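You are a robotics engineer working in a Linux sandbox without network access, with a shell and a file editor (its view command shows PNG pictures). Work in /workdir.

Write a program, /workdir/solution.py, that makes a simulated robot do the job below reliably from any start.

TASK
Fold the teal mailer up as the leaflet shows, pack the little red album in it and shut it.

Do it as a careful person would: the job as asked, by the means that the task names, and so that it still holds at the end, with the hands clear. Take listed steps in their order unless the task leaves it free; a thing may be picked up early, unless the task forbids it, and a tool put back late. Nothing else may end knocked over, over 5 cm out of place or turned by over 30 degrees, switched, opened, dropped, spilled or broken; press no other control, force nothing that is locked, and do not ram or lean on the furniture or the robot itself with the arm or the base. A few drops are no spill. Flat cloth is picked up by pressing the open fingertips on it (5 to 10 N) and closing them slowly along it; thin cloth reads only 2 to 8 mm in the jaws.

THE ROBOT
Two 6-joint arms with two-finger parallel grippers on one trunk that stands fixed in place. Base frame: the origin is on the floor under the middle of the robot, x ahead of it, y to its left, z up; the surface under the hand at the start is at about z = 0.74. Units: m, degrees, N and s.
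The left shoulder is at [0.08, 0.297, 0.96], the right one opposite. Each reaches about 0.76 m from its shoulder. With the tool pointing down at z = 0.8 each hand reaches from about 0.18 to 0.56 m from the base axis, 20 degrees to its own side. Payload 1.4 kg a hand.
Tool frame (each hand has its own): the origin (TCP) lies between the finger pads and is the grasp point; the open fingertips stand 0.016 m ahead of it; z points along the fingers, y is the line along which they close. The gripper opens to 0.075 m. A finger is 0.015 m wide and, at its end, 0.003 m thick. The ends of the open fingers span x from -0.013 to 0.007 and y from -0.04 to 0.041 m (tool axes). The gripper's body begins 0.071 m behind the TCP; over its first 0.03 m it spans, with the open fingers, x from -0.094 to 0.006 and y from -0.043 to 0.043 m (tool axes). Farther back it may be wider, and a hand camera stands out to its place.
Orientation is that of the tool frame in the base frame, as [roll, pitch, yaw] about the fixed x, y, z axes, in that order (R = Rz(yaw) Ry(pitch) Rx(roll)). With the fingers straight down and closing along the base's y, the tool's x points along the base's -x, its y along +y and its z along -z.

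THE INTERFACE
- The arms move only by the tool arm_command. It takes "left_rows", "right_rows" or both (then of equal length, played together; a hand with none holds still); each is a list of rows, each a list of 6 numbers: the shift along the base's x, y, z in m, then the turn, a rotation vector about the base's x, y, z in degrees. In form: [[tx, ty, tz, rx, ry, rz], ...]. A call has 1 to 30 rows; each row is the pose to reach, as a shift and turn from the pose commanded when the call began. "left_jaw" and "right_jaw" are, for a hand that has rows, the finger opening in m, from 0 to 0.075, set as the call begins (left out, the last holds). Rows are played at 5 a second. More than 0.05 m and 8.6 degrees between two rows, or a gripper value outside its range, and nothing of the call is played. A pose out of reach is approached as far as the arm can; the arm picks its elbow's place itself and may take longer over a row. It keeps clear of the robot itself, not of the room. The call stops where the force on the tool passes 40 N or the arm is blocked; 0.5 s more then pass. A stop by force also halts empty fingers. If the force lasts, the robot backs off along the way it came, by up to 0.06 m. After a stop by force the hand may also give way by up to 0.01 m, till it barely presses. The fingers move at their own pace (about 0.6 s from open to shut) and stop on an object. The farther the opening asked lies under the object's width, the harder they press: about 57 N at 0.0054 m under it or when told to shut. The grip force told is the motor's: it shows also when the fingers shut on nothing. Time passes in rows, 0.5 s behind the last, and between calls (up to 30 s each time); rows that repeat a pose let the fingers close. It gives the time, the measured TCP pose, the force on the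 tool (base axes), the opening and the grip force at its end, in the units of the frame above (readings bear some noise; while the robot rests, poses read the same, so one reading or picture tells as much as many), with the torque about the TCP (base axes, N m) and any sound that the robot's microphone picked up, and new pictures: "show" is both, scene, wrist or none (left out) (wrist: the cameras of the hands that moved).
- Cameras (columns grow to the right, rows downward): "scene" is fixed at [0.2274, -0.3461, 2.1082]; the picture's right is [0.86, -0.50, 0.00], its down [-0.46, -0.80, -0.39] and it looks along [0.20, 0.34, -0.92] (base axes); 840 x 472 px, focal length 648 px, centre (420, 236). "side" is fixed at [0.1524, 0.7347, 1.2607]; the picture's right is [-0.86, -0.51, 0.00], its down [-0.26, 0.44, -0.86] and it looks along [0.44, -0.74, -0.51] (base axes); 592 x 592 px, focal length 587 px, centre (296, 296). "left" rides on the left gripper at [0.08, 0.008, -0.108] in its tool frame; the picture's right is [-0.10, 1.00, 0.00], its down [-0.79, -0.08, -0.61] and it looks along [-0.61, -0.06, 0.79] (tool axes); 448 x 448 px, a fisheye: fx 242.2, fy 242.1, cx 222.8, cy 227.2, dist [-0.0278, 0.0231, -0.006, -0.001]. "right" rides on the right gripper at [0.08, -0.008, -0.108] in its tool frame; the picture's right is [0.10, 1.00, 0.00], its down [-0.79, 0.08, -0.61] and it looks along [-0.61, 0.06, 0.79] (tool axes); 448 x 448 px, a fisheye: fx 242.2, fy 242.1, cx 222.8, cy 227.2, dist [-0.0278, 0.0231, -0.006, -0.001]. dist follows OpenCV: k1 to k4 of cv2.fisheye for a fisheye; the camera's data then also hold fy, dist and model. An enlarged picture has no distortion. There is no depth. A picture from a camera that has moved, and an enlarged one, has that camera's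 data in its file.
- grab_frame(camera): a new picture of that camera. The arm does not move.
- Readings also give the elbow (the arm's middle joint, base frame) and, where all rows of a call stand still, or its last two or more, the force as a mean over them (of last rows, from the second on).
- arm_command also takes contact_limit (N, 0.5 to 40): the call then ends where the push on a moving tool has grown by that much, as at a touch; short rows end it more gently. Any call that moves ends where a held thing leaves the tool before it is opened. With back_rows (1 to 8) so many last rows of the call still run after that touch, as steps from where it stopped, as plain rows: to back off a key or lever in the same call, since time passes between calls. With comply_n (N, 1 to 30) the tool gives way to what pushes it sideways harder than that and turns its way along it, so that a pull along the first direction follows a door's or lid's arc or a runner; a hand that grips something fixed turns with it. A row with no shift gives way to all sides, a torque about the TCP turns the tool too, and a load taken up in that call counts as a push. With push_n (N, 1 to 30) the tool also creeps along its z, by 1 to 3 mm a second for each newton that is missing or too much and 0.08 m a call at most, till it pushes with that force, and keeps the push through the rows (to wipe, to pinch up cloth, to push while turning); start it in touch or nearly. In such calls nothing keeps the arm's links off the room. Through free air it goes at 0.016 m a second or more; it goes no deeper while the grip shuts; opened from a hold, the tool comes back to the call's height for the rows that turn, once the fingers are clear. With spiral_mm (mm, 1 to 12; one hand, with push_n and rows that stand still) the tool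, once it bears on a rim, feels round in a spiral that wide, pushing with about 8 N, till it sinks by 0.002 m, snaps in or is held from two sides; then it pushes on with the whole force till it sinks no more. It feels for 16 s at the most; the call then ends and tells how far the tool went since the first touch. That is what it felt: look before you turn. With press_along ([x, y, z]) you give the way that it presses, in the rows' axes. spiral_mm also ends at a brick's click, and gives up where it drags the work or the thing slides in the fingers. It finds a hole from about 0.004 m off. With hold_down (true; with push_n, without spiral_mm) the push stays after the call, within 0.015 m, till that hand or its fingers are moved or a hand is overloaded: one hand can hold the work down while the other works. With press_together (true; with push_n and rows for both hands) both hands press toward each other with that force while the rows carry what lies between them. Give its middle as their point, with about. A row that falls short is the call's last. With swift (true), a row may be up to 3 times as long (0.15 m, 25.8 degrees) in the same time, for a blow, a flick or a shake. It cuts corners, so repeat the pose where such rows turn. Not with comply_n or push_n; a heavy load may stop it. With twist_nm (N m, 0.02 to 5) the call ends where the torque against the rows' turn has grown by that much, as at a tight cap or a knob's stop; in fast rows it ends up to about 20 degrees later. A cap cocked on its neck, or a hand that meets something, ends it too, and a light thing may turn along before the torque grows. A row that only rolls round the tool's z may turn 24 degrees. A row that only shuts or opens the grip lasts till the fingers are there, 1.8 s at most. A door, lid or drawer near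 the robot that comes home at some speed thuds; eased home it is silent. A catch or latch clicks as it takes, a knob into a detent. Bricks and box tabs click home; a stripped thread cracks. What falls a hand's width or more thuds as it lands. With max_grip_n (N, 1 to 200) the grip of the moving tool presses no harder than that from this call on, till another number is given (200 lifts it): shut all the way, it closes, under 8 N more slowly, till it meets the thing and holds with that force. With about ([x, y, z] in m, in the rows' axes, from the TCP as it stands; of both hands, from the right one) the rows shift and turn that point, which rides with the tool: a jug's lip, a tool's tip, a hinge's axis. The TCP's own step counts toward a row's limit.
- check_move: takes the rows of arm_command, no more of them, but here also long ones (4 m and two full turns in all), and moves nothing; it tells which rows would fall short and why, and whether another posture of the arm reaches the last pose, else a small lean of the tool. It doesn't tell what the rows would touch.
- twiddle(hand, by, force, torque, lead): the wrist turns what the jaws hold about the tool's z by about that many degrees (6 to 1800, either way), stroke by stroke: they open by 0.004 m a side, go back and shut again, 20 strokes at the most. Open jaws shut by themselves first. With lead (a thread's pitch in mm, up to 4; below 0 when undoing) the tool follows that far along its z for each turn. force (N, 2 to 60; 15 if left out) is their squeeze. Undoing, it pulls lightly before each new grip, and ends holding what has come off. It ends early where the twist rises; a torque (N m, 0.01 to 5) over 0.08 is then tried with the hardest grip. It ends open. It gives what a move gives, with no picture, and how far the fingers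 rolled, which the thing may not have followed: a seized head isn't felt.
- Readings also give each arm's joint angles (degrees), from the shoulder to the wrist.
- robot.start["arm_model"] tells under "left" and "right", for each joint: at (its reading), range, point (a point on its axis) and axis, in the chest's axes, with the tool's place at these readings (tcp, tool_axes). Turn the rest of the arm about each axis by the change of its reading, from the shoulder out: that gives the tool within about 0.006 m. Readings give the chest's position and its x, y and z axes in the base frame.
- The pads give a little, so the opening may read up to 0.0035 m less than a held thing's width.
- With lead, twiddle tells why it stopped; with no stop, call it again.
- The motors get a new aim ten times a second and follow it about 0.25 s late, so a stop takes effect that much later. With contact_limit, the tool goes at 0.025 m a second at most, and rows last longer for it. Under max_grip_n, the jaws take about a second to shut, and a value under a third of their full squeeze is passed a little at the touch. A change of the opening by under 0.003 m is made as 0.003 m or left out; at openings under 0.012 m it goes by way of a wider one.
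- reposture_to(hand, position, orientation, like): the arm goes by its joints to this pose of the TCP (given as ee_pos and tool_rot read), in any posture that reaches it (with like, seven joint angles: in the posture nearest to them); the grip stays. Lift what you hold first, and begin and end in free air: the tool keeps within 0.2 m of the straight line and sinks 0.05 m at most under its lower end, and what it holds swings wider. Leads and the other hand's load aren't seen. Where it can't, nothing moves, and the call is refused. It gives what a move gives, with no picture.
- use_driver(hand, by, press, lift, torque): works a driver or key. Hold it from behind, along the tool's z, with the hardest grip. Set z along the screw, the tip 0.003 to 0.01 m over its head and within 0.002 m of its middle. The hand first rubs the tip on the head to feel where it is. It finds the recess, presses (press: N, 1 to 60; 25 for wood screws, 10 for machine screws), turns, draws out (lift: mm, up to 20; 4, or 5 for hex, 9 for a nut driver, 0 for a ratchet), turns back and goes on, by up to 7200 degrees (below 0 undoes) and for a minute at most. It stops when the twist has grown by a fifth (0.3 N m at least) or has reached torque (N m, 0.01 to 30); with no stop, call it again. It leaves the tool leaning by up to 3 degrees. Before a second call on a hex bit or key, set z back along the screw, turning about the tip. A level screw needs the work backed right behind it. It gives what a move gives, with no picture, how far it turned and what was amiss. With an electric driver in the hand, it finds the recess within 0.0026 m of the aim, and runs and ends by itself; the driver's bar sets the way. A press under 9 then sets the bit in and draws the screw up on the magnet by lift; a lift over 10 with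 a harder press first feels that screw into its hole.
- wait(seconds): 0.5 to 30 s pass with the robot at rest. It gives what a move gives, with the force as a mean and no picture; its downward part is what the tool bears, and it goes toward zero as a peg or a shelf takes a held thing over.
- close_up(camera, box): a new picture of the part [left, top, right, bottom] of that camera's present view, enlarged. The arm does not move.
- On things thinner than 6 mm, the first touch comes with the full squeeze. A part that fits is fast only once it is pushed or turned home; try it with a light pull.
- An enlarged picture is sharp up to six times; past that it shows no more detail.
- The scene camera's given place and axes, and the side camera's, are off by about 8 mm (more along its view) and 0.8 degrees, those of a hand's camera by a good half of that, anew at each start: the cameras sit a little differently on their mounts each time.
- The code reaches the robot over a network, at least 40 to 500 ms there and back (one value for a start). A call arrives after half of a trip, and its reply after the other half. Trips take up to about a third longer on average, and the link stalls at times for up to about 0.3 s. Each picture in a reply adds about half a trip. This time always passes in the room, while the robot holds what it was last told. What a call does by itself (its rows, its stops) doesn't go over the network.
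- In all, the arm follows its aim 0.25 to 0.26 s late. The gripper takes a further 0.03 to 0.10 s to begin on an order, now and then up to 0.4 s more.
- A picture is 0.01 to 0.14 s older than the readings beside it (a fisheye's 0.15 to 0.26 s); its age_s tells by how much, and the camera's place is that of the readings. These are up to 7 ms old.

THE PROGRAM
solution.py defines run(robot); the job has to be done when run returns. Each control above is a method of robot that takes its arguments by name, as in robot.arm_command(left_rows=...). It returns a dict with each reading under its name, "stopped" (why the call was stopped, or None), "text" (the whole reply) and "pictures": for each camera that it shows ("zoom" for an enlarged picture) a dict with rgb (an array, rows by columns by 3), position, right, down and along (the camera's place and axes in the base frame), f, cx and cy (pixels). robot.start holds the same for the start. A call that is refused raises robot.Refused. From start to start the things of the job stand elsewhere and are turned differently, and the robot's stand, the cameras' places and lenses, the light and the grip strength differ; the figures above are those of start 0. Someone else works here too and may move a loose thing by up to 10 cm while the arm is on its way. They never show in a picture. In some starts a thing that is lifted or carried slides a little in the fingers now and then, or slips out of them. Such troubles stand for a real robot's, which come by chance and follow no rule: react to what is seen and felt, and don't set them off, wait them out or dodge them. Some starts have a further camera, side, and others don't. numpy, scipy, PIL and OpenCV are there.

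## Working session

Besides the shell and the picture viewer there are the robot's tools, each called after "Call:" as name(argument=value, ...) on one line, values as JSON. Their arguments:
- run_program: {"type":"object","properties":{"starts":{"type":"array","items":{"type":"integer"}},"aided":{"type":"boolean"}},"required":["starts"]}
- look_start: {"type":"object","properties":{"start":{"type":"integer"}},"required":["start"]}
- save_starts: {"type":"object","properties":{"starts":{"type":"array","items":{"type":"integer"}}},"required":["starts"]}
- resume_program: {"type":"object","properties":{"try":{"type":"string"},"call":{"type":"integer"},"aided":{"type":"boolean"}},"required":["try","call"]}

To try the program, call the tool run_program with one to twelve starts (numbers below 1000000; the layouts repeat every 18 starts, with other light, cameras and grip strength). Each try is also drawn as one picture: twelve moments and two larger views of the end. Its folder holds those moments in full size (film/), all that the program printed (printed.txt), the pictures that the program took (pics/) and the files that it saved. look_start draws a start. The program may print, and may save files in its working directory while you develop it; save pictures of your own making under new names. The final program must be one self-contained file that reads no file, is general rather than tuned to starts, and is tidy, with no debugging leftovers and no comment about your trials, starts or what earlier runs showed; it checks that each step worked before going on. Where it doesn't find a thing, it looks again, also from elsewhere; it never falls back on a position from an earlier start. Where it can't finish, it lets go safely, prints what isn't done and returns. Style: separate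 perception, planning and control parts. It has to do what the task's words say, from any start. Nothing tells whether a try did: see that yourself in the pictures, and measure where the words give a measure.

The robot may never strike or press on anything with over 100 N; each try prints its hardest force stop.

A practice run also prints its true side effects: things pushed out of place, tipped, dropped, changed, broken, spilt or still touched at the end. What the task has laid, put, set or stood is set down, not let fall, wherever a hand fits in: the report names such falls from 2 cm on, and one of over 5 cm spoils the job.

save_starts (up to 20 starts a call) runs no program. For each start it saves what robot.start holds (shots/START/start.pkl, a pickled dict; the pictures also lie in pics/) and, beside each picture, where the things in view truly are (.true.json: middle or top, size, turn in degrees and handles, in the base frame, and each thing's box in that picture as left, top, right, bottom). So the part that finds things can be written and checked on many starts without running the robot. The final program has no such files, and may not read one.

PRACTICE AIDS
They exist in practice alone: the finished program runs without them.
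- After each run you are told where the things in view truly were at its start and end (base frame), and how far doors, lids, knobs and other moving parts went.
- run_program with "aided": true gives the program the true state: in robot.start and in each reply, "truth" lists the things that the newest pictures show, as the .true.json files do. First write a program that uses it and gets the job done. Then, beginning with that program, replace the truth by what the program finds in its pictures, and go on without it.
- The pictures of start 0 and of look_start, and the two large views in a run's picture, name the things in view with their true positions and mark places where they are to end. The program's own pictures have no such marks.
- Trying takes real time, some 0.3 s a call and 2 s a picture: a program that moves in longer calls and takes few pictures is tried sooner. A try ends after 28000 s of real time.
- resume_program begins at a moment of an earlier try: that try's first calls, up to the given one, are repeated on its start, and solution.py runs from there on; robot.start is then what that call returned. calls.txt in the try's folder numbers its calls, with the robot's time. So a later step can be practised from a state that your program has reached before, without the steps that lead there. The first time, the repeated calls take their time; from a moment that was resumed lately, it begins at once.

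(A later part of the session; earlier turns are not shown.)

```bash
cd /workdir; cat src/i_shut.py
```

```text
from h_fold import *

ALBUM_PICKING = vec(490, -160, TABLE + ALBUM_SIZE[2])
WING_GRIPS = {hand: Pinch(f"{hand} wing", SIDE[hand] * 110, 192.3, -90 - 42 * SIDE[hand], SIDE[hand]) for hand in HANDS}
TUCK_GRIP = Pinch("tuck", 50, 256.7, -112, 1)
LID_CREASE = vec(0, 59, 54.8)
BACKSTOP_OPENING = 24
BACKSTOP_TIP = pad(BACKSTOP_OPENING)
SHUTTING_PLACE = flat_mailer(420, 25, -48)


def set_mailer_aside(bench):
    goal = placed(bench.box, 390, 90, -89)
    if bench.grips or norm(bench.box.origin - goal.origin) > 25 or abs(bench.box["yaw"] - goal["yaw"]) > 8:
        hold_left_wall(bench)
        bench.carry(bench.toward(goal), pressing(2))
        bench.let_go("left", 30)
        bench.lift_off("left", 60)
        bench.rest("left")
        bench.look(x=8, y=8, yaw=4)


def album_grasp(album, heading, height):
    """Jaws across the album's width, from whichever of its ends lies nearer the heading."""
    heading += wrap(album.yaw + 90 - heading, 180)
    R = tool(12, heading + 180, heading)
    return Pose(vec(*album.centre[:2], TABLE + height) - R @ TIP, R)


def roomier_heading(album, box):
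    def room(heading):
        grasp = album_grasp(album, heading, 7)
        return min(freedom("right", grasp, 75), cKDTree(box.cloud()).query(hand_points(grasp, 75))[0].min())

    return max((album.yaw + 90, album.yaw - 90), key=room)


def pick_album(bench):
    hands, hand = bench.hands, "right"
    bench.find_album([hand])
    for _ in range(4):
        slide_album(bench, ALBUM_PICKING)
        heading = roomier_heading(bench.album, bench.box)
        bench.travel(hand, album_grasp(bench.album, heading, 70), jaw=75, settle=True)
        album = bench.find_album([hand])
        above = album_grasp(album, heading, 35)
        if norm(above.p - hands[hand].aim.p) < 40 and norm(turn_of(above.R @ hands[hand].aim.R.T)) < 15:
            hands.go(hand, above)
            hands.settle(hand)
            hands.go(hand, album_grasp(album, heading, 7), step=10)
            hands.grip({hand: 0}, max_grip_n=30)
            say('album', hand)
            require(holds_album(bench), "the album was missed")
            return
    raise Setback("the album did not lie still")


def holds_album(bench):
    return bench.hands["right"].jaw == 0 and abs(bench.hands["right"].opening - ALBUM_SIZE[0]) < 5


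def place_album(bench, trail):
    """The hand leans away from the upright lid, so the album is set down by one edge first. trail gets the poses passed."""
    hands, hand = bench.hands, "right"
    height = bench.fingertip(hand)[2]

    def holding(x, y, up, force=ZERO):
        return at(bench.box.level(), (x, y, height + up), turn(12 * EX) @ tool(12, 180, 0), force=force)

    def follow(*poses):
        for pose in poses:
            hands.go(hand, pose, swing=8, hold=0)
            trail.append(pose)

    lifted, turned = shifted(hands[hand].aim, 14 * EZ), holding(250, 100, 18)
    follow(lifted, lifted._replace(p=turned.p), halfway(hand, lifted._replace(p=turned.p), turned), turned)
    bench.confirm()
    follow(holding(210, -18, 18), holding(165, -18, 74), holding(5, -18, 74), holding(5, 2, 70))
    say('above', hand); peek('above')
    bench.confirm()
    hands.go(hand, [holding(5, 4, 22), holding(5, 5, 8), holding(5, 5, 8, -3 * EZ)], step=12)
    say('down', hand)
    require(holds_album(bench), "the album slipped out of the fingers")
    hands.go(hand, holding(5, 5, 7), 66, hold=3, max_grip_n=200)
    hands.go(hand, drawn_back(hands[hand].aim, 80), hold=0)


def album_is_packed(bench):
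    """Look into the mailer from above."""
    bench.travel("right", at(bench.box.level(), (40, -20, 130), turn(12 * EX) @ tool(12, 180, 0)), jaw=66)
    box = bench.look(x=10, y=10, yaw=6)
    album = find_album([bench.eyes.wrist("right")], TABLE + CARD)
    note('   album in box', album and (box.own(album.centre).round(), wrap(album.yaw - box["yaw"] - 90, 180)))
    return album is not None and (np.abs(box.own(album.centre)[:2]) < (35, 25)).all()


def pack_album(bench):
    """Carry the album over; if that fails with it still in the fingers, it is put back."""
    hands = bench.hands
    if bench.album is None and album_is_packed(bench):
        return
    pick_album(bench)
    trail, bench.album = [hands["right"].aim], None
    try:
        place_album(bench, trail)
    except Setback:
        if holds_album(bench):
            hands.go("right", trail[::-1], step=15)
        raise
    require(album_is_packed(bench), "the album is not in the mailer")


def winged(box, angle, **angles):
    return box.but({"left wing": angle, "right wing": angle}, **angles)


def fold_wings(bench):
    """Take both wings, turn them in, and lower the lid until they stand between the side walls."""
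    hands = bench.hands
    for hand in HANDS:
        bench.travel(hand, drawn_back(WING_GRIPS[hand].pose(bench.box), 70), jaw=50)
    bench.confirm()
    hands.move({hand: WING_GRIPS[hand].pose(bench.box) for hand in HANDS}, step=15)
    hands.settle(*HANDS)
    bench.close_on(WING_GRIPS)
    bench.look()
    grips()
    bench.carry(bench.toward(winged(placed(bench.box, 462, 0, -90, back=89, lid=0), 0)), step=12)
    box = bench.look(x=8, y=8, yaw=4).level()
    grips()
    bench.carry([winged(box, wing, lid=lid) for wing, lid in ((20, 0), (40, 3), (60, 7), (80, 11), (90, 16))], swing=7)
    peek('twisted')
    bench.carry([winged(box, wing, lid=lid) for wing, lid in ((94, 23), (96, 31), (96, 38))], swing=4)
    peek('swung')
    bench.carry([winged(bench.box, 92)])
    bench.look(lid=6, z=3, pitch=4)
    grips()


def lower_lid(bench):
    """Change over to the tuck flap, and bend the lid down so that it stays half shut."""
    hands = bench.hands
    bench.release("right", 36)
    bench.look(lid=6, z=3, pitch=4, roll=3, yaw=4)
    bench.travel("right", drawn_back(TUCK_GRIP.pose(bench.box), 45), jaw=50, settle=True)
    bench.look()
    hands.go("right", TUCK_GRIP.pose(bench.box), step=12)
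    bench.close_on({"right": TUCK_GRIP})
    hands.go("right", TUCK_GRIP.pose(bench.box, -2.5 * EZ))
    bench.release("left", 36, 55)
    bench.travel("left", at(bench.box.level(), (-170, 30, 110), tool(42, -5, -165)))
    box = bench.look(x=8, y=8, yaw=4, lid=6, pitch=4).level()
    grips()
    with suppress(Halt):
        bench.carry([box.but(lid=lid, tuck=tuck) for lid, tuck in ((46, -3), (58, -15), (70, -15), (82, -20))], pressing(2.5), step=12, hold=15)
    peek('lid down')
    bench.carry([box.but(lid=62, tuck=-10)] + [placed(box, 462 - 42 * t, 25 * t, -90 + 42 * t, lid=52, tuck=-5) for t in (0.1, 0.4, 0.7, 1)], pressing(1))
    bench.release("right", 40, 50)
    bench.box = bench.box.but(lid=47, tuck=0)
    bench.look(x=10, y=10, yaw=6, lid=8, tuck=6)


def along(angle):
    """Direction of the lid, or of the tuck flap, turned forward from upright by the angle."""
    return vec(0, -sin(angle), cos(angle))


def tuck_point(lid, tuck, distance):
    return LID_CREASE + 114.4 * along(lid) + distance * along(lid + tuck)


def backstop(box, y=63, force=0):
    """One left fingertip behind the back wall, the other over its upper edge."""
    return at(box, (0, y, 49), tool(58, -55, -158), BACKSTOP_TIP, (0, -force, -0.2 * force))


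def ready_backstop(bench):
    box = bench.box.level()
    require(norm(box.origin - SHUTTING_PLACE.origin) < 80, "the mailer has slid too far from its place")
    off, ready = norm(bench.hands["left"].pose.p - backstop(box).p), shifted(backstop(box, 78), 5 * EZ)
    if off > 30:
        bench.travel("left", ready, jaw=BACKSTOP_OPENING, settle=True)
    elif off > 6:
        bench.hands.go("left", ready, BACKSTOP_OPENING)
        bench.hands.settle("left")


def push_against_backstop(bench, poses, jaws=(), share=0.65):
    """A halt lets both hands go slack, so the move is then taken up again."""
    box = bench.box.level()
    for way in (poses, poses[-1:], poses[-1:]):
        stops = [backstop(box, force=share * max(0, pose.force @ box.axes[:, 1])) for pose in way]
        with suppress(Halt):
            bench.hands.move({"right": way, "left": stops}, jaws, step=8)
            return


def guide(bench, stages, gain=0.7):
    """Take the right hand through poses and openings, allowing at each for its error and the mailer's give at the one before."""
    box, correction = bench.box.level(), ZERO
    for pose, opening in stages:
        push_against_backstop(bench, [shifted(pose, correction)], {"right": opening})
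        error = (bench.hands["right"].pose.p - pose.p) @ box.axes - (bench.fingertip("left", BACKSTOP_TIP)[1] - 63) * EY
        correction = np.clip(correction - gain * box.axes @ error, -20, 20)
        note('   want', error.round()); say('astride', 'right', pad(opening)); say('stop', 'left', BACKSTOP_TIP); peek('astride')


def on_lid(box, lid, push=0, off=0):
    inward = along(lid + 90)
    return at(box, LID_CREASE + 95 * along(lid) - (off + CARD / 2) * inward, turn(10 * EX) @ tool(0, 0, 0), force=push * inward)


def tuck_is_in(box):
    return box["lid"] > 66 and tuck_point(box["lid"], box["tuck"], 46.3)[1] > -60


def bend_tuck(bench):
    """Bend the tuck flap down over the front wall with the fingers' sloping edges."""
    hands, edge = bench.hands, vec(-20, 0, 0)

    def wedge(lid, tuck, slope, along_lid=0, across=0, off=0):
        point = tuck_point(lid, tuck, 46.3)
        force = along_lid * unit(LID_CREASE - point) + across * along(lid + tuck + 90)
        return at(bench.box.level(), point + off * along(90 - slope), tool(37 - slope, 90, -90), edge, force)

    lid, tuck = bench.box["lid"], bench.box["tuck"]
    if tuck > 20:
        return
    ready_backstop(bench)
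    bench.travel("right", wedge(lid, tuck, 40, off=22), jaw=20, settle=True)
    lid = bench.confirm()["lid"]
    hands.go("left", backstop(bench.box.level()), step=10)
    hands["right"].contact = edge
    lowering = [(lid, tuck, 42), (lid + 5, tuck, 45, 2, 1), (max(lid + 5, 70), tuck, 48, 2.5, 2), (87, tuck, 48, 3.5, 3)]
    bending = [stage for stage in ((87, 20, 46, 4, 4.5), (86, 45, 35, 3, 5), (84, 62, 22, 2, 5.5), (83, 70, 15, 2, 6)) if stage[1] > tuck]
    push_against_backstop(bench, [wedge(*stage) for stage in lowering])
    push_against_backstop(bench, [wedge(*stage) for stage in bending])
    say('wedge', 'right', edge); say('stop', 'left', BACKSTOP_TIP); peek('wedge')
    push_against_backstop(bench, [wedge(84, 62, 20), wedge(84, 40, 25, off=15), wedge(74, 28, 30, off=25)])
    hands["right"].contact = TIP
    bench.box = bench.box.but(lid=72, tuck=30)
    bench.look(unless=[dict(lid=73, tuck=0), dict(lid=60, tuck=45)], x=8, y=8, yaw=6, lid=10, tuck=12)
    require(bench.box["tuck"] > 20, "the tuck flap's crease did not give")


def lower_tuck_edge(bench):
    """Press the lid down until the tuck flap's edge stands only a little above the front wall."""
    for height in (74, 62, 50):
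        box = bench.box.level()
        if box["tuck"] > 68 or tuck_point(box["lid"], box["tuck"], 46.3)[2] < 88:
            return
        low = next((lid for lid in range(50, 87) if tuck_point(lid, box["tuck"], 46.3)[2] < height), 87)
        bench.travel("right", on_lid(box, box["lid"], off=20), jaw=0, settle=True)
        box = bench.confirm().level()
        bench.hands.go("right", [on_lid(box, lid, push) for lid, push in zip(np.linspace(box["lid"], low, 3), (0, 1, 1.5))], step=8, hold=8)
        say('press', 'right'); peek('press')
        bench.lift_off("right", 60)
        bench.box = box.but(lid=low - 3)
        bench.look(unless=[dict(lid=box["lid"])], x=8, y=8, yaw=4, lid=8)


def glance(bench, *guesses):
    """The mailer as it is while the hands are at work on its lid; each guess gives the angles of lid and tuck flap."""
    box = bench.box
    try:
        first, *others = (dict(lid=lid, tuck=tuck) for lid, tuck in guesses)
        bench.box = box.but(first)
        return bench.look(unless=others, z=4, pitch=4, lid=6, tuck=10)
    finally:
        bench.box = box


def overfold_tuck(bench):
    """With one fingertip on the lid, push the tuck flap's edge round with the other pad; then squeeze the fold."""
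    hands, box = bench.hands, bench.box.level()

    def on_edge(lid, tuck, lean, opening, depth, push=0, off=0):
        point = tuck_point(lid, tuck, 46.3)
        return at(box, point + off * along(lid), turn(lean * EX) @ tool(0, 0, 0), pad(opening) - depth * EZ, push * unit(LID_CREASE - point))

    def spanning(lid, tuck, push=0, off=0, depth=bench.varied(9, 11, 7, 12)):
        slant = azimuth((75, depth)) + np.degrees(np.arcsin((46.3 * sin(tuck) + CARD / 2) / np.hypot(75, depth)))
        return on_edge(lid, tuck, slant + lid - 90 - 0.3 * push, 75, depth, push, off)

    def astride(lid, tuck, lean, push, depth):
        opening = min(75, (46.3 * sin(tuck) + CARD + depth * sin(lid - lean)) / cos(lid - lean))
        pose = on_edge(lid, tuck, lean, opening, depth, push)
        return pose._replace(force=pose.force - (tuck > 125) * EZ), opening

    def folded(tuck):
        """The lid rises as the flap goes round, so that the flap's edge passes over the front wall."""
        return min(lid - 3, np.interp(tuck, (40, 55, 100), (74, 71, 60))), tuck

    def squeezing():
        """It is cut short if the lid rises so far that its wings might come out."""
        if glance(bench, (58, 100), (48, 95))["lid"] > 46:
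            yield astride(57, 122, 21, 2.5, 9)
            if glance(bench, (53, 118), (43, 113))["lid"] > 47:
                yield astride(56, 138, 29, 1.5, 11)
                yield astride(56, 138, 29, 1.5, 11)
                yield astride(52, 112, 20, 0.5, 17)

    def span():
        return bench.fingertip("left", BACKSTOP_TIP)[1] - bench.fingertip("right", pad(hands["right"].jaw))[1]

    if box["tuck"] > 68:
        return
    ready_backstop(bench)
    bench.travel("right", shifted(spanning(box["lid"], box["tuck"], off=12), 25 * EZ), jaw=75, settle=True)
    box = bench.confirm().level()
    hands.go("left", backstop(box), step=10)
    lid, tuck, stiffness = box["lid"] + 4, box["tuck"], np.interp(box["tuck"], (32, 55), (1, 0.45))
    hands.go("right", spanning(lid, tuck, off=10), step=10)
    hands.settle("right")
    say('astride', 'right', pad(75)); say('stop', 'left', BACKSTOP_TIP); peek('astride')
    way = [spanning(lid, tuck, off=-3), spanning(lid, tuck, 2 * stiffness), spanning(*folded(tuck + 12), 5 * stiffness)]
    push_against_backstop(bench, way)
    say('astride', 'right', pad(75)); say('stop', 'left', BACKSTOP_TIP); peek('astride')
    for push in (6.5, 7.5, 8.5, 9.5, 10.5, 12):
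        if span() < 140:
            break
        push_against_backstop(bench, [spanning(*folded(max(55, tuck + 25)), push * stiffness)])
        say('astride', 'right', pad(75)); say('stop', 'left', BACKSTOP_TIP); peek('astride')
    state = glance(bench, (65, 75), (56, tuck), (lid, tuck))
    require(span() > 108 and state["lid"] > 50 and state["tuck"] > tuck + 12, "the finger lost the tuck flap's edge")
    push_against_backstop(bench, [on_edge(*folded(100), 17, 70, 8, 3)], {"right": 70})
    say('astride', 'right', pad(72)); say('stop', 'left', BACKSTOP_TIP); peek('astride')
    require(span() > 100, "the finger lost the tuck flap's edge")
    guide(bench, squeezing(), 0.5)
    push_against_backstop(bench, [on_edge(51, 85, 20, 75, 16), shifted(on_edge(50, 72, 20, 75, 14), -6 * box.axes[:, 1])], {"right": 75})
    say('astride', 'right', pad(75)); say('stop', 'left', BACKSTOP_TIP); peek('astride')
    hands.go("right", shifted(on_edge(50, 72, 20, 75, -20), -10 * box.axes[:, 1]), step=10)
    bench.box = box.but(lid=47, tuck=76)
    bench.look(unless=[dict(lid=60, tuck=48), dict(lid=33, tuck=77), dict(lid=lid, tuck=tuck)], x=8, y=8, yaw=6, lid=8, tuck=12)
    require(bench.box["tuck"] > 62, "the tuck flap did not stay folded")


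def enter_tuck(bench):
    """With one fingertip on the tuck flap and one on the lid, guide the flap in behind the front wall."""
    hands, box, lean = bench.hands, bench.box.level(), 26

    def on_flap(lid, tuck, opening, push=0, down=0, off=0, reach=33):
        inward = along(lid + tuck + 90)
        point = tuck_point(lid, tuck, reach) - (off + CARD / 2) * inward
        return at(box, point, turn(lean * EX) @ tool(0, 0, 0), pad(opening), push * inward + down * along(lid + 90))

    def on_both(lid, tuck, opening, *forces):
        return on_flap(lid, tuck, opening, *forces, reach=opening * sin(lean + 90 - lid) / sin(tuck) - 2)

    if tuck_is_in(box):
        return
    ready_backstop(bench)
    bench.travel("right", shifted(on_flap(box["lid"], box["tuck"], 56, off=16), 20 * EZ), jaw=56, settle=True)
    box = bench.confirm().level()
    lid, tuck = box["lid"], box["tuck"]
    hands.move({"left": backstop(box), "right": on_flap(lid, tuck, 56, off=14)}, step=10)
    hands.settle("right")
    push_against_backstop(bench, [on_flap(lid, tuck, 46)], {"right": 46})
    push_against_backstop(bench, [on_flap(55, 95, 46, 2.3), on_flap(55, 112, 46, 3.2)])
    say('flap', 'right', pad(46)); say('stop', 'left', BACKSTOP_TIP); peek('astride')
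    guide(bench, [(on_both(lid, tuck, 38, 2.2, 1.8), 38) for lid, tuck in ((58, 115), (63, 115), (68, 114), (73, 112), (77, 110), (78, 109))])
    back = bench.fingertip("right", pad(-38))
    push_against_backstop(bench, [at(box, back, turn(12 * EX) @ tool(0, 0, 0), pad(-58))], {"right": 58})
    say('open', 'right', pad(58)); peek('open')
    hands.go("right", shifted(hands["right"].aim, 30 * EZ), step=12)
    bench.box = box.but(lid=73, tuck=100)
    bench.look(unless=[dict(lid=68, tuck=70), dict(lid=55, tuck=77)], x=8, y=8, yaw=6, lid=6, tuck=10)
    require(tuck_is_in(bench.box), "the tuck flap did not go in behind the front wall")


def press_lid(bench):
    hands, box = bench.hands, bench.box.level()
    bench.withdraw("left")
    bench.travel("right", on_lid(box, box["lid"], off=20), jaw=0, settle=True)
    box = bench.confirm().level()
    hands.go("right", [on_lid(box, box["lid"]), on_lid(box, max(80, box["lid"]), 3), on_lid(box, 90, 5), on_lid(box, 90, 7)], step=8, hold=10)
    say('press', 'right'); peek('press')
    bench.lift_off("right", 60)
    bench.box = box.but(lid=90, tuck=90)
    bench.rest(*HANDS)
    bench.look(unless=[dict(lid=73, tuck=100), dict(lid=68, tuck=70), dict(lid=80, tuck=50)], x=8, y=8, yaw=4, lid=6, tuck=6)
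    require(bench.box["lid"] > 82 and bench.box["tuck"] > 80, "the lid did not stay shut")
```

```bash
cd /workdir; cat src/e_plan.py; cat dev/harness.py
```

```text
from d_see import *


def tool(lean, toward, x_heading):
    """Fingers down, then leaned so that they point toward one azimuth; the tool's x began along the other."""
    return turn(cross(bearing(toward), EZ) * lean) @ frame(-EZ, bearing(x_heading))


def hand_tool(hand, lean, toward, x_heading):
    """As tool for the right hand, mirrored for the left."""
    return tool(lean, toward, x_heading) if hand == "right" else tool(lean, 180 - toward, 180 - x_heading)


def pad(opening):
    """The end of the finger on the tool's y side; a negative opening gives the other one."""
    return vec(-2, opening / 2, 16)


def at(box, point, R, tip=TIP, force=ZERO):
    """The pose with its tip at a point; point, orientation and force are in the mailer's frame."""
    R = box.axes @ R
    return Pose(box.origin + box.axes @ np.asarray(point, float) - R @ tip, R, box.axes @ np.asarray(force, float))


def reach_out(hand, point, lean, force=ZERO, roll=0):
    """Fingertips at a point of the base frame, leaning away from the hand's shoulder."""
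    out = azimuth(point - SHOULDER[hand])
    R = tool(lean, out, out + 180 + roll)
    return Pose(point - R @ TIP, R, np.asarray(force, float))


def drawn_back(pose, distance):
    return Pose(pose.p - pose.R[:, 2] * distance, pose.R)


def shifted(pose, shift):
    return Pose(pose.p + shift, pose.R, pose.force)


def halfway(hand, start, goal):
    """Between two poses, turned the way round that the joints allow."""
    return Pose((start.p + goal.p) / 2, linkage(hand, (joints(hand, start) + joints(hand, goal)) / 2)[0].R)


def above_table(pose, opening):
    """Raised as far as is needed to keep the hand off the table."""
    return shifted(pose, max(0, TABLE + 7 - hand_points(pose, opening)[:, 2].min()) * EZ)


def rest_pose(hand):
    return reach_out(hand, vec(260, -400 * SIDE[hand], 905), 0)


class Pinch(namedtuple("Pinch", "panel x y heading flip z", defaults=[CARD / 2])):
    """A grip on a panel: place of the TCP and heading of the fingers in the flat blank; flip is the side of the tool's y."""

    def pose(self, box, force=ZERO):
        R, t = box.frames()[self.panel]
        z, y = bearing(self.heading), self.flip * EZ
        return Pose(R @ vec(self.x, self.y, self.z) + t, R @ np.array([cross(y, z), y, z]).T, box.axes @ np.asarray(force, float))

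    def as_held(self, box, pose):
        R, t = box.frames()[self.panel]
        x, y, _ = (pose.p - t) @ R
        return self._replace(x=x, y=y, heading=self.heading + wrap(azimuth(pose.R[:, 2] @ R) - self.heading))


def plan_way(hand, start, goal, opening, things, other_hand, room=25.0):
    """Poses that lead through free air from start to goal, and what is left of the cost of coming near anything."""
    trees = cKDTree(things), cKDTree(other_hand)
    q0, q1, rotation = joints(hand, start), joints(hand, goal), turn_of(goal.R @ start.R.T)
    tips = start.p + start.R @ TIP, goal.p + goal.R @ TIP

    def way(x, by_joints):
        for t in np.linspace(0, 1, 13)[1:]:
            s = np.clip((t - x[6]) / (1 - x[6] - x[7]), 0, 1)
            R = linkage(hand, q0 + (q1 - q0) * s)[0].R if by_joints and t < 1 else turn(rotation * s) @ start.R
            detour = [np.interp(t, [0, 0.25, 0.75, 1], [0, a, b, 0]) for a, b in zip(x[:3], x[3:6])]
            yield Pose(tips[0] * (1 - t) + tips[1] * t + detour - R @ TIP, R)

    def gaps(pose):
        points = hand_points(pose, opening)
        body = np.vstack([points, wrist_points(hand, pose)])
        return vec(trees[0].query(body, distance_upper_bound=room)[0].min(),
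                   trees[1].query(body, distance_upper_bound=room + 15)[0].min() - 15,
                   points[:, 2].min() - TABLE + 5, trunk_gap(points), 4 * margin(hand, pose))

    def cost(x, by_joints, bound):
        total, q = (norm(x[:3]) + norm(x[3:6])) / 330, q0
        for pose in list(way(x, by_joints))[:-1]:
            before, q = q, joints(hand, pose)
            total += max(0, np.abs(q - before).max() - 25) / 5 + 10 * np.sum(np.maximum(0, 1 - gaps(pose) / room) ** 2)
            if total > bound:
                break
        return total

    best = (1e9, None, None)
    for by_joints in (False, True):
        for up in (0, 50, 100):
            x = vec(0, 0, up, 0, 0, up, 0.1, 0.1)
            best = min(best, (cost(x, by_joints, best[0]), x, by_joints), key=lambda entry: entry[0])
    random = np.random.default_rng(0)
    for _ in range(150):
        if best[0] < 0.8:
            break
        x = best[1] + random.normal(size=8) * np.repeat([30, 0.1], [6, 2]) * (random.random(8) < 0.5)
        x[6:] = np.clip(x[6:], 0, 0.4)
        by_joints = best[2] ^ (random.random() < 0.15)
        best = min(best, (cost(x, by_joints, best[0]), x, by_joints), key=lambda entry: entry[0])
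    return list(way(*best[1:])), best[0]


def freedom(hand, pose, opening=0.0, other_hand=None):
    """Millimetres of room toward the robot's body and its joint limits."""
    room = 4 * margin(hand, pose)
    if room > 0:
        points = hand_points(pose, opening)
        room = min(room, trunk_gap(points))
        if other_hand is not None:
            room = min(room, cKDTree(other_hand).query(points)[0].min() - 15)
    return room


def survey_poses(hand, box, random):
    """Endless varied poses over the work place from which the hand's camera sees the flat mailer."""
    middle = box.origin + 50 * box.axes[:, 1]
    while True:
        R = turn(-90 * EZ) @ hand_tool(hand, random.uniform(0, 60), random.uniform(60, 260), random.uniform(-180, 180))
        tip = random.uniform([280, -110 - 40 * SIDE[hand], TABLE + 60], [500, 190 - 40 * SIDE[hand], TABLE + 150])
        pose = Pose(tip - R @ TIP, R)
        sight = middle - pose.p - R @ vec(80, 0, -108)
        if unit(sight) @ R @ vec(-0.61, 0, 0.79) > 0.8 and norm(sight) > 200 and freedom(hand, pose, 75) > 40:
            points = hand_points(pose, 75)
            if points[:, 2].min() > TABLE + 50 and points[:, 0].max() < 560:
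                yield pose


def drag_plan(box, goal):
    """A spot on the flat blank and a lean for each hand's fingertips, and the mailer's states on the way."""
    steps = int(max(norm(goal.origin - box.origin) / 20, abs(goal["yaw"] - box["yaw"]) / 8)) + 1
    states = [box.toward(goal, share) for share in np.linspace(0, 1, steps + 1)]

    def room(choice):
        least = 70
        for state in states[:-1:2] + states[-1:]:
            left, right = (reach_out(hand, state.origin + state.axes @ spot, lean) for hand, (spot, lean) in zip(HANDS, choice))
            least = min(least, freedom("left", left), freedom("right", right, 0, hand_points(left, 0)))
        return least

    lefts = [(vec(x, y, CARD), lean) for x, y in ((-125, 0), (-110, 85), (-50, 150), (-30, 205)) for lean in (20, 12, 5)]
    rights = [(vec(x, y, CARD), lean) for x, y in ((120, 0), (165, 10)) for lean in (20, 35)]
    return dict(zip(HANDS, max(((a, b) for a in lefts for b in rights), key=room))), states


def least_lean(hand, points):
    """The smallest lean, and a roll, with which the fingertips reach all the points while the rest stays well off the table."""
    def room(pose):
        body = np.vstack([PALM @ pose.R.T + pose.p, wrist_points(hand, pose)])
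        return min(12, margin(hand, pose), (body[:, 2].min() - TABLE - 15) / 2)

    lean, roll = max(((lean, roll) for roll in (0, 90) for lean in range(10, 70, 5)),
                     key=lambda choice: min(room(reach_out(hand, point, choice[0], roll=choice[1])) for point in points))
    return lambda point, force=ZERO: reach_out(hand, point, lean, force, roll)


def near_corner(album, hand):
    """From the middle of the album's cover to the spot on it that the hand reaches best."""
    axes, half = turn(album.yaw * EZ), vec(*ALBUM_SIZE[:2], 30) / 2 - 15
    return axes @ np.clip(unit(SHOULDER[hand] - album.centre) @ axes * 32, -half, half)
"""dev wrapper: notes, truth comparison, overlays, state save/resume"""
import sys,pickle,time,os,traceback,copy; sys.path.insert(0,'/workdir/src')
import g_job,f_control,e_plan,d_see,h_fold,i_shut,j_run
from j_run import *
np.set_printoptions(precision=1,suppress=True,linewidth=200)
LOG=open('notes.txt','a')
def note(*a): print(*a,file=LOG,flush=True)
ab=lambda k:''.join(w[0] for w in k.split())
TRUE={'front wall':'front','back wall':'back','lid':'lid','tuck flap':'tuck'}
for s in ('left','right'): TRUE.update({f'{s} front ear':f'{s} front ear',f'{s} back ear':f'{s} back ear',f'{s} lid wing':f'{s} wing',f'{s} outer wall':f'{s} outer',f'{s} wall top':f'{s} top',f'{s} inner wall':f'{s} inner'})
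class Proxy:
    def __init__(s,robot,side=True):
        s.robot=robot; s.n=0; s.truth={}; s.Refused=robot.Refused; s.start=dict(robot.start); s.last=robot.start; s.take(robot.start)
        if not side: s.start['pictures']={k:v for k,v in s.start['pictures'].items() if k!='side'}
    def take(s,r):
        if 'left_ee_pos' in r: s.last=r
        for t in r.get('truth') or []: s.truth[t['name'].replace('teal mailer ','')]=dict(t,n=s.n)
    def __getattr__(s,name):
        def call(**k):
            s.n+=1; r=getattr(s.robot,name)(**k); s.take(r)
            extra=[l[:150] for l in r['text'].split('\n') if l and not any(l.startswith(x) for x in ('time','left_','right_','chest','left joints allow','right joints allow','stops so far'))] if name=='arm_command' else []
            if extra: note('   !',s.n,extra)
            return r
        return call
G={}
def draw(view,m,size=400):
    im=np.ascontiguousarray(view.data['rgb'][...,::-1]).copy(); st=m.stacked(); P=rim_points(st); px=view.project(P); vis=unhidden(st,rim_points(st,out=1.0),view.position)
    for p,v in zip(px,vis):
        if v and np.abs(p).max()<5000: cv2.circle(im,(int(p[0]*8),int(p[1]*8)),7,(255,0,255),-1,cv2.LINE_AA,3)
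    H,W=im.shape[:2]
    if W>H: c=int(np.clip(np.median(px[:,0]),H//2,W-H//2)); im=im[:,c-H//2:c+H//2]
    return cv2.resize(im,(size,size),interpolation=cv2.INTER_AREA)
def compare(box,since):
    R=G['robot']; T=R.truth; out=[]; m=T.get('teal mailer')
    if m and m['n']>=since:
        off=G.get('off',np.zeros(3)); p=turn(EZ*off[2])@(np.array([*m['centre'][:2],0])*1000-G.get('c0',ZERO))+G.get('c0',ZERO)+[*off[:2],0]
        out.append(f"dxy={(box.origin-p)[:2].round().astype(int)} dyaw={box['yaw']-m['yaw']-off[2]:.0f} tilt={m['tilt']}")
    for k,v in T.items():
        if k in TRUE and v['n']>=since and (abs(v['now'])>4 or abs(box[TRUE[k]])>4) and not (TRUE[k] in G['bench'].locked and abs(v['now']-90)<3):
            e=box[TRUE[k]]-v['now']; out.append(f"{ab(TRUE[k])}={v['now']:.0f}"+(f"({e:+.0f})" if abs(e)>=2.5 else ''))
    return ' '.join(out)
def seen(views,fit,spread):
    R=G['robot']; m=fit.box; box=G['bench'].box
    note(f"  [{R.n}] look {m.origin[:2].round().astype(int)} {m['yaw']:.0f} z{m['z']-TABLE:.0f} p{m['pitch']:.0f} r{m['roll']:.0f} n{fit.agreeing} b{100*bare_share(views,m):.0f} |",compare(m,R.n-len(views)+1) if R.truth else ' '.join(f"{ab(k)}={m[k]:.0f}" for k in HINGES if abs(m[k])>4 and k not in G['bench'].locked))
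    cv2.imwrite(f'look_{R.n:04d}.jpg',np.hstack([draw(v,m) for v in views]))
    pickle.dump(([({k:(cv2.imencode('.png',x)[1] if k=='rgb' else x) for k,x in v.data.items()},v.position,v.axes) for v in views],dict(box),spread,dict(m),{k:v for k,v in R.truth.items() if v['n']>R.n-len(views)},G.get('off'),G.get('c0')),open(f'look_{R.n:04d}.pkl','wb'))
def say(tag,hand,tip=TIP):
    b=G['bench']; a=b.hands[hand]; p=a.pose; r=G['robot'].last
    note(f"  [{G['robot'].n}] {tag} {hand[0]} {b.box.own(p.p+p.R@tip).round().astype(int)} e={((p.p-a.aim.p)@b.box.axes).round().astype(int)} F={(np.array(r[hand+'_contact_force'])@b.box.axes).round().astype(int)} w={a.opening:.1f}")
def way_logged(hand,*a,**k):
    t=time.time(); way,cost=e_plan.plan_way(hand,*a,**k)
    if cost>3: note(f'    [{G["robot"].n}] travel {hand} cost {cost:.1f}')
    return way,cost
def album_logged(views,*a,**k):
    A=d_see.find_album(views,*a,**k); t=G['robot'].truth.get('little red album')
    note(f'  [{G["robot"].n}] album',A and (A.centre.round(),round(A.yaw)),(A.centre[:2]-np.array(t['centre'][:2])*1000-G.get('off',ZERO)[:2],round(wrap(A.yaw-t['yaw'],180))) if A and t else '')
    pickle.dump(([({k:(cv2.imencode('.png',x)[1] if k=='rgb' else x) for k,x in v.data.items()},v.position,v.axes) for v in views],a,t,G.get('off')),open(f'album_{G["robot"].n:04d}.pkl','wb')); return A
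def solve_logged(S,box):
    out=d_see.solve_arm_errors(S,box); pickle.dump((S,dict(box)),open('sightings.pkl','wb')); t=G['robot'].truth.get('teal mailer')
    if t: G['c0']=np.array([*t['centre'][:2],0])*1000; G['off']=np.r_[out[1].origin[:2]-G['c0'][:2],out[1]['yaw']-t['yaw']]
    note('  calib',[len(v) for v in S.values()],f'misfit {out[2]:.2f}','off',G.get('off')); return out
g_job.seen=seen; g_job.plan_way=way_logged; g_job.find_album=i_shut.find_album=album_logged; g_job.solve_arm_errors=solve_logged; g_job.say=say; g_job.note=note
def save(name):
    b=G['bench']; R=G['robot']
    if G.get('saved')==R.n: return
    G['saved']=R.n
    st=dict(n=R.n,arms=b.hands.arms,offsets=b.eyes.offsets,fixed={k:v.data for k,v in b.eyes.fixed.items()},bench={k:v for k,v in vars(b).items() if k not in('hands','eyes')},G={k:G[k] for k in('off','c0') if k in G})
    pickle.dump(st,open(f'state_{R.n}.pkl','wb')); note(f'=== {name} done at call {R.n}')
def peek(tag):
    if G.get("nopeek"): return
    b=G['bench']; R=G['robot']; n=R.n; b.eyes.enlarged('scene',b.box.cloud()); T=R.truth; m=T.get('teal mailer')
    note(f'  [{R.n}] peek {tag}:',f"tilt={m['tilt']}" if m and m['tilt']>1 else '',*[f"{ab(TRUE[k])}={v['now']:.0f}" for k,v in T.items() if k in TRUE and v['n']>n and abs(v['now'])>G.get('least',4) and not (TRUE[k] in b.locked and abs(v['now']-90)<3)])
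def grips(): note('   grips',*[f'{h[0]}:{g.x:.0f},{g.y:.0f},{g.heading:.0f}' for h,g in G['bench'].grips.items()])
for M in (g_job,h_fold,i_shut,j_run): M.mark=save; M.say=say; M.note=note; M.peek=peek; M.grips=grips
def begin(robot,resume=None,side=True):
    R=G['robot']=Proxy(robot,side)
    if resume:
        st=pickle.load(open(f'/workdir/runs/{resume[0]}/state_{resume[1]}.pkl','rb')); R.n=st['n']; G.update(st['G'])
        b=Bench.__new__(Bench); b.hands=Hands.__new__(Hands); b.hands.robot=R; b.hands.heard=''; b.hands.arms=st['arms']
        b.eyes=Eyes.__new__(Eyes); b.eyes.robot=R; b.eyes.hands=b.hands; b.eyes.offsets=st['offsets']; b.eyes.fixed={k:View(v) for k,v in st['fixed'].items() if side or k=='scene'}; b.attempt=0; vars(b).update(st['bench'])
    else: b=Bench(R)
    G['bench']=b; return b
def steps(robot,names,resume=None,side=True):
    b=begin(robot,resume,side)
    for f in names:
        try: f(b)
        except Setback as e: note('SETBACK',f.__name__,e,'at call',G['robot'].n); return
        except Exception: note(traceback.format_exc()[-900:]); return
        save(f.__name__)
def stages(robot,first=0,last=99,resume=None,side=True,extra=()):
    b=begin(robot,resume,side)
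    for _,*S in list(extra)+STAGES[first:last]:
        try: carry_out(b,S)
        except Setback as e: note('GAVE UP',e,'at call',G['robot'].n); break
        except Exception: note(traceback.format_exc()[-900:]); return
    if last>=len(STAGES):
        for h in HANDS:
            with suppress(Setback): b.withdraw(h)
```

```bash
cd /workdir; for s in 312 314 316 317 319 320; do echo == $s; awk '/=== raise/{c++} c==1' runs/132_start$s/notes.txt | awk '/fold_left_wall/{print; exit} {print}' | sed -E 's/ +/ /g' | cut -c1-170 | grep -v -E 'peek (over|mid|down|squeeze)|down l|squeeze l' ; done; cat src/b_mailer.py | head -80
```

```text
== 312
=== raise done at call 274
 ! 283 ['heard: click, click']
 [283] lever l [-88 -12 15] e=[1 0 0] F=[-5 0 15] w=15.4
 [284] peek lever: lo=90 lt=80 li=101 lfe=90 lbe=90 f=90 b=84
 [292] look [368 20] -93 z1 p-0 r-0 n667 b9 | dxy=[1 0] dyaw=1 tilt=0 lt=80(+10) li=99(-9) f=90 b=88
 [297] seat l [-86 -15 60] e=[ 2 -2 3] F=[-2 -2 20] w=0.0
 [298] peek seat: f=92 b=88
 [302] seat l [-86 -16 60] e=[-1 -3 2] F=[ 1 0 21] w=0.0
 [303] peek seat: lt=94 li=86 f=92 b=88
 [307] seat l [-91 -13 60] e=[-1 -1 3] F=[-1 -2 19] w=0.0
 [308] peek seat: lt=93 li=86 f=92 b=88
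 [314] look [373 20] -92 z1 p-0 r-0 n599 b9 | dxy=[1 0] dyaw=1 tilt=0 lt=93(-3) li=86(+4) f=92 b=88
=== fold_left_wall done at call 314
== 314
=== raise done at call 264
 [273] lever l [-91 -8 19] e=[-1 5 5] F=[-4 0 17] w=14.4
 [274] peek lever: lfe=90 lt=79 lo=90 li=102 f=88 lbe=90 b=84
 ! 275 ['heard: click, click']
 [275] lever l [-91 -8 18] e=[-1 4 4] F=[-5 0 23] w=14.4
 [276] peek lever: lfe=90 lt=79 lo=90 li=101 f=88 lbe=90 b=84
 [284] look [385 32] -95 z0 p-1 r0 n721 b4 | dxy=[1 0] dyaw=0 tilt=0 lt=79(+11) li=100(-10) f=89 b=88
 [288] seat l [-88 -13 56] e=[ 0 -1 -1] F=[ 0 0 15] w=0.0
 [289] peek seat: lt=79 li=100 f=92 b=88
 [295] seat l [-86 -16 56] e=[-1 -3 -2] F=[ 1 -1 15] w=0.0
 [296] peek seat: lt=80 li=99 f=92 b=88
 [299] seat l [-92 -16 57] e=[-2 -3 0] F=[ 0 -2 16] w=0.0
 [300] peek seat: lt=82 li=97 f=92 b=88
 [306] look [398 34] -96 z0 p-1 r0 n677 b4 | dxy=[1 1] dyaw=0 tilt=0 lt=82(+8) li=97(-7) f=92 b=88
=== fold_left_wall done at call 306
== 316
=== raise done at call 314
 ! 323 ['heard: click, click']
 [323] lever l [-92 -7 20] e=[-3 5 4] F=[-4 0 17] w=14.5
 [324] peek lever: b=84 lbe=90 lo=90 lt=80 li=101 f=89 lfe=90
 [332] look [381 26] -95 z0 p-0 r-0 n574 b5 | dxy=[1 1] dyaw=0 tilt=0 b=88 lt=79(+11) li=100(-10) f=89 rt=0(+4)
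 [335] seat l [-89 -15 54] e=[-1 -3 -3] F=[-2 -1 13] w=0.0
 [336] peek seat: b=88 lt=79 li=100 f=92
 [340] seat l [-87 -30 39] e=[ -2 -17 -18] F=[0 1 4] w=0.0
 [341] peek seat: b=88 lt=79 li=100 f=92
 [347] seat l [-91 -19 56] e=[-1 -6 -2] F=[ 0 0 17] w=0.0
 [348] peek seat: b=88 lt=80 li=100 f=92
 [354] look [389 29] -95 z0 p-0 r0 n548 b6 | dxy=[1 0] dyaw=1 tilt=0 b=88 lw=1(+3) lt=80(+10) li=99(-9) f=92 rt=0(+4)
=== fold_left_wall done at call 354
== 317
=== raise done at call 289
 ! 298 ['heard: click, click']
 [298] lever l [-92 -6 17] e=[-2 6 1] F=[-5 0 15] w=14.9
 [299] peek lever: f=89 lfe=90 lo=90 lt=80 li=101 lbe=90 b=85
 [307] look [384 33] -92 z0 p-0 r-0 n719 b7 | dxy=[-2 2] dyaw=-0 tilt=0 f=89 lt=79(+11) li=100(-10) b=88
 [311] seat l [-88 -24 41] e=[ 0 -11 -16] F=[2 1 2] w=0.0
 [312] peek seat: f=92 lt=79 li=100 b=88
 [318] seat l [-87 -32 37] e=[ -2 -19 -20] F=[0 0 4] w=0.0
 [319] peek seat: f=92 lt=79 li=100 b=88
 [324] seat l [-88 -26 39] e=[ 2 -13 -18] F=[3 2 4] w=0.0
 [325] peek seat: f=92 lt=79 li=100 b=88
 [331] look [392 37] -92 z-0 p-1 r0 n702 b7 | dxy=[-2 2] dyaw=-1 tilt=0 f=92 lt=79(+11) li=100(-10) b=88
=== fold_left_wall done at call 331
== 319
=== raise done at call 245
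 ! 254 ['heard: click, click']
 [254] lever l [-89 -8 17] e=[0 4 1] F=[-4 0 18] w=14.6
 [255] peek lever: f=89 lfe=90 lo=90 lt=79 li=101 lbe=90 b=84
 [263] look [383 35] -94 z-0 p-0 r-0 n713 b9 | dxy=[1 1] dyaw=-1 tilt=0 f=89 lt=80(+10) li=100(-10) b=88
 [269] seat l [-88 -14 55] e=[ 0 -2 -2] F=[ 1 1 15] w=0.0
 [270] peek seat: f=92 lt=81 li=98 b=88
 [275] seat l [-85 -17 54] e=[ 0 -5 -4] F=[-1 1 13] w=0.0
 [276] peek seat: f=92 lt=81 li=98 b=88
 [282] seat l [-91 -17 55] e=[-1 -5 -3] F=[ 0 -1 14] w=0.0
 [283] peek seat: f=92 lt=82 li=98 b=88
 [289] look [392 37] -93 z0 p-0 r-0 n707 b9 | dxy=[0 1] dyaw=-1 tilt=0 f=92 lt=82(+8) li=98(-8) b=88
=== fold_left_wall done at call 289
== 320
=== raise done at call 238
 ! 247 ['heard: click, click']
 [247] lever l [-93 -8 21] e=[-3 4 5] F=[-5 0 18] w=14.4
 [248] peek lever: lfe=90 f=90 lo=90 lt=80 li=101 lbe=90 b=84
 [256] look [379 29] -95 z0 p-1 r-0 n842 b4 | dxy=[0 0] dyaw=-0 tilt=0 f=90 lt=80(+10) li=100(-10) b=88
 [262] seat l [-89 -17 56] e=[-1 -5 -1] F=[-1 0 14] w=0.0
 [263] peek seat: f=92 lt=81 li=99 b=88
 [269] seat l [-89 -18 55] e=[-4 -5 -3] F=[-1 0 19] w=0.0
 [270] peek seat: f=92 b=88
 [276] seat l [-90 -15 56] e=[ 0 -3 -1] F=[-1 0 16] w=0.0
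 [277] peek seat: f=92 b=88
 [283] look [387 30] -95 z-0 p-1 r-0 n808 b4 | dxy=[0 0] dyaw=1 tilt=0 f=92 b=88
=== fold_left_wall done at call 283
from a_math import *

CARD = 3.0


def arc(cx, cy, radius, start, end, n=6):
    return [(cx + radius * cos(a), cy + radius * sin(a)) for a in np.linspace(start, end, n)]


def blank():
    """Panels of the flat blank: parent, a point of the crease, the way out from it, outline."""
    panels = {
        "base": (None, None, None, [(-93.2, -59), (93.2, -59), (93.2, 59), (-93.2, 59)]),
        "front": ("base", (0, -59), -EY, [(-90, -59), (-90, -111.3), *arc(0, -111.3, 10, 180, 0), (90, -111.3), (90, -59)]),
        "back": ("base", (0, 59), EY, [(-90, 59), (90, 59), (90, 112.3), (-90, 112.3)]),
        "lid": ("back", (0, 112.3), EY, [(-82, 112.3), (82, 112.3), (82, 226.7), (-82, 226.7)]),
        "tuck": ("lid", (0, 226.7), EY, [(-77.5, 226.7), (77.5, 226.7), *arc(57.5, 253, 20, 0, 90), *arc(-57.5, 253, 20, 90, 180)]),
    }
    ear = [(89.9, 61.5), (141, 61.5), (145, 65), (145, 93), (120, 108), (89.9, 109.5)]
    inner = [(153.1, 56), (204.5, 53)]
    halves = {
        "front ear": ("front", 89.9, [(x, -y) for x, y in ear]),
        "back ear": ("back", 89.9, ear),
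        "wing": ("lid", 82, [(82, 115), (95, 119.5), (110, 135), (126, 165), (126, 204), (82, 219)]),
        "outer": ("base", 93.2, [(93.2, -59.5), (146.4, -59.5), (146.4, 59.5), (93.2, 59.5)]),
        "top": ("outer", 146.4, [(146.4, -56.3), (153.1, -56.3), (153.1, 56.3), (146.4, 56.3)]),
        "inner": ("top", 153.1, inner + [(x, -y) for x, y in inner[::-1]]),
    }
    for side, k in (("left", -1), ("right", 1)):
        for name, (parent, crease, outline) in halves.items():
            parent = parent if parent in panels else f"{side} {parent}"
            panels[f"{side} {name}"] = (parent, (k * crease, 0), k * EX, [(k * x, y) for x, y in outline])
    return panels


PANELS = blank()
HINGES = list(PANELS)[1:]
POSE = ["x", "y", "z", "yaw", "pitch", "roll"]


def paint_blank():
    """Panel number of each square millimetre of the flat blank, -1 beside it."""
    image = np.full((500, 500), -1, "i2")
    for i, (*_, outline) in enumerate(PANELS.values()):
        cv2.fillPoly(image, [np.round((np.array(outline) + BLANK_ORIGIN) * 8).astype("i4")], i, shift=3)
    return image


BLANK_ORIGIN = vec(250, 170)
BLANK = paint_blank()


def panel_at(points):
    cell = np.clip(np.nan_to_num(points[..., :2]) + BLANK_ORIGIN + 0.5, 0, 499).astype(int)
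    return BLANK[cell[..., 1], cell[..., 0]]


class Rim:
    """Points along all outlines in the flat blank."""

    def __init__(self, step=4.0):
        rows = []
        for i, (*_, outline) in enumerate(PANELS.values()):
            corners = np.array(outline, float)
            if cv2.contourArea(corners.astype("f4"), True) < 0:
                corners = corners[::-1]
            for a, b in zip(corners, np.roll(corners, -1, 0)):
                n, d = int(np.ceil(norm(b - a) / step)), unit(b - a)
                rows += [(*(a + (b - a) * t / n), CARD / 2, d[1], -d[0], 0, i, t) for t in range(n)]
        rows = np.array(rows)
        self.point, self.normal, self.panel = rows[:, :3], rows[:, 3:6], rows[:, 6].astype(int)
        self.corner = rows[:, 7] == 0
        beyond = panel_at(self.point + 1.5 * self.normal)
        parent = np.array([-9] + [list(PANELS).index(PANELS[name][0]) for name in HINGES])
        self.cut = (beyond < 0) | ((parent[beyond] != self.panel) & (parent[self.panel] != beyond))


RIM = Rim()
```

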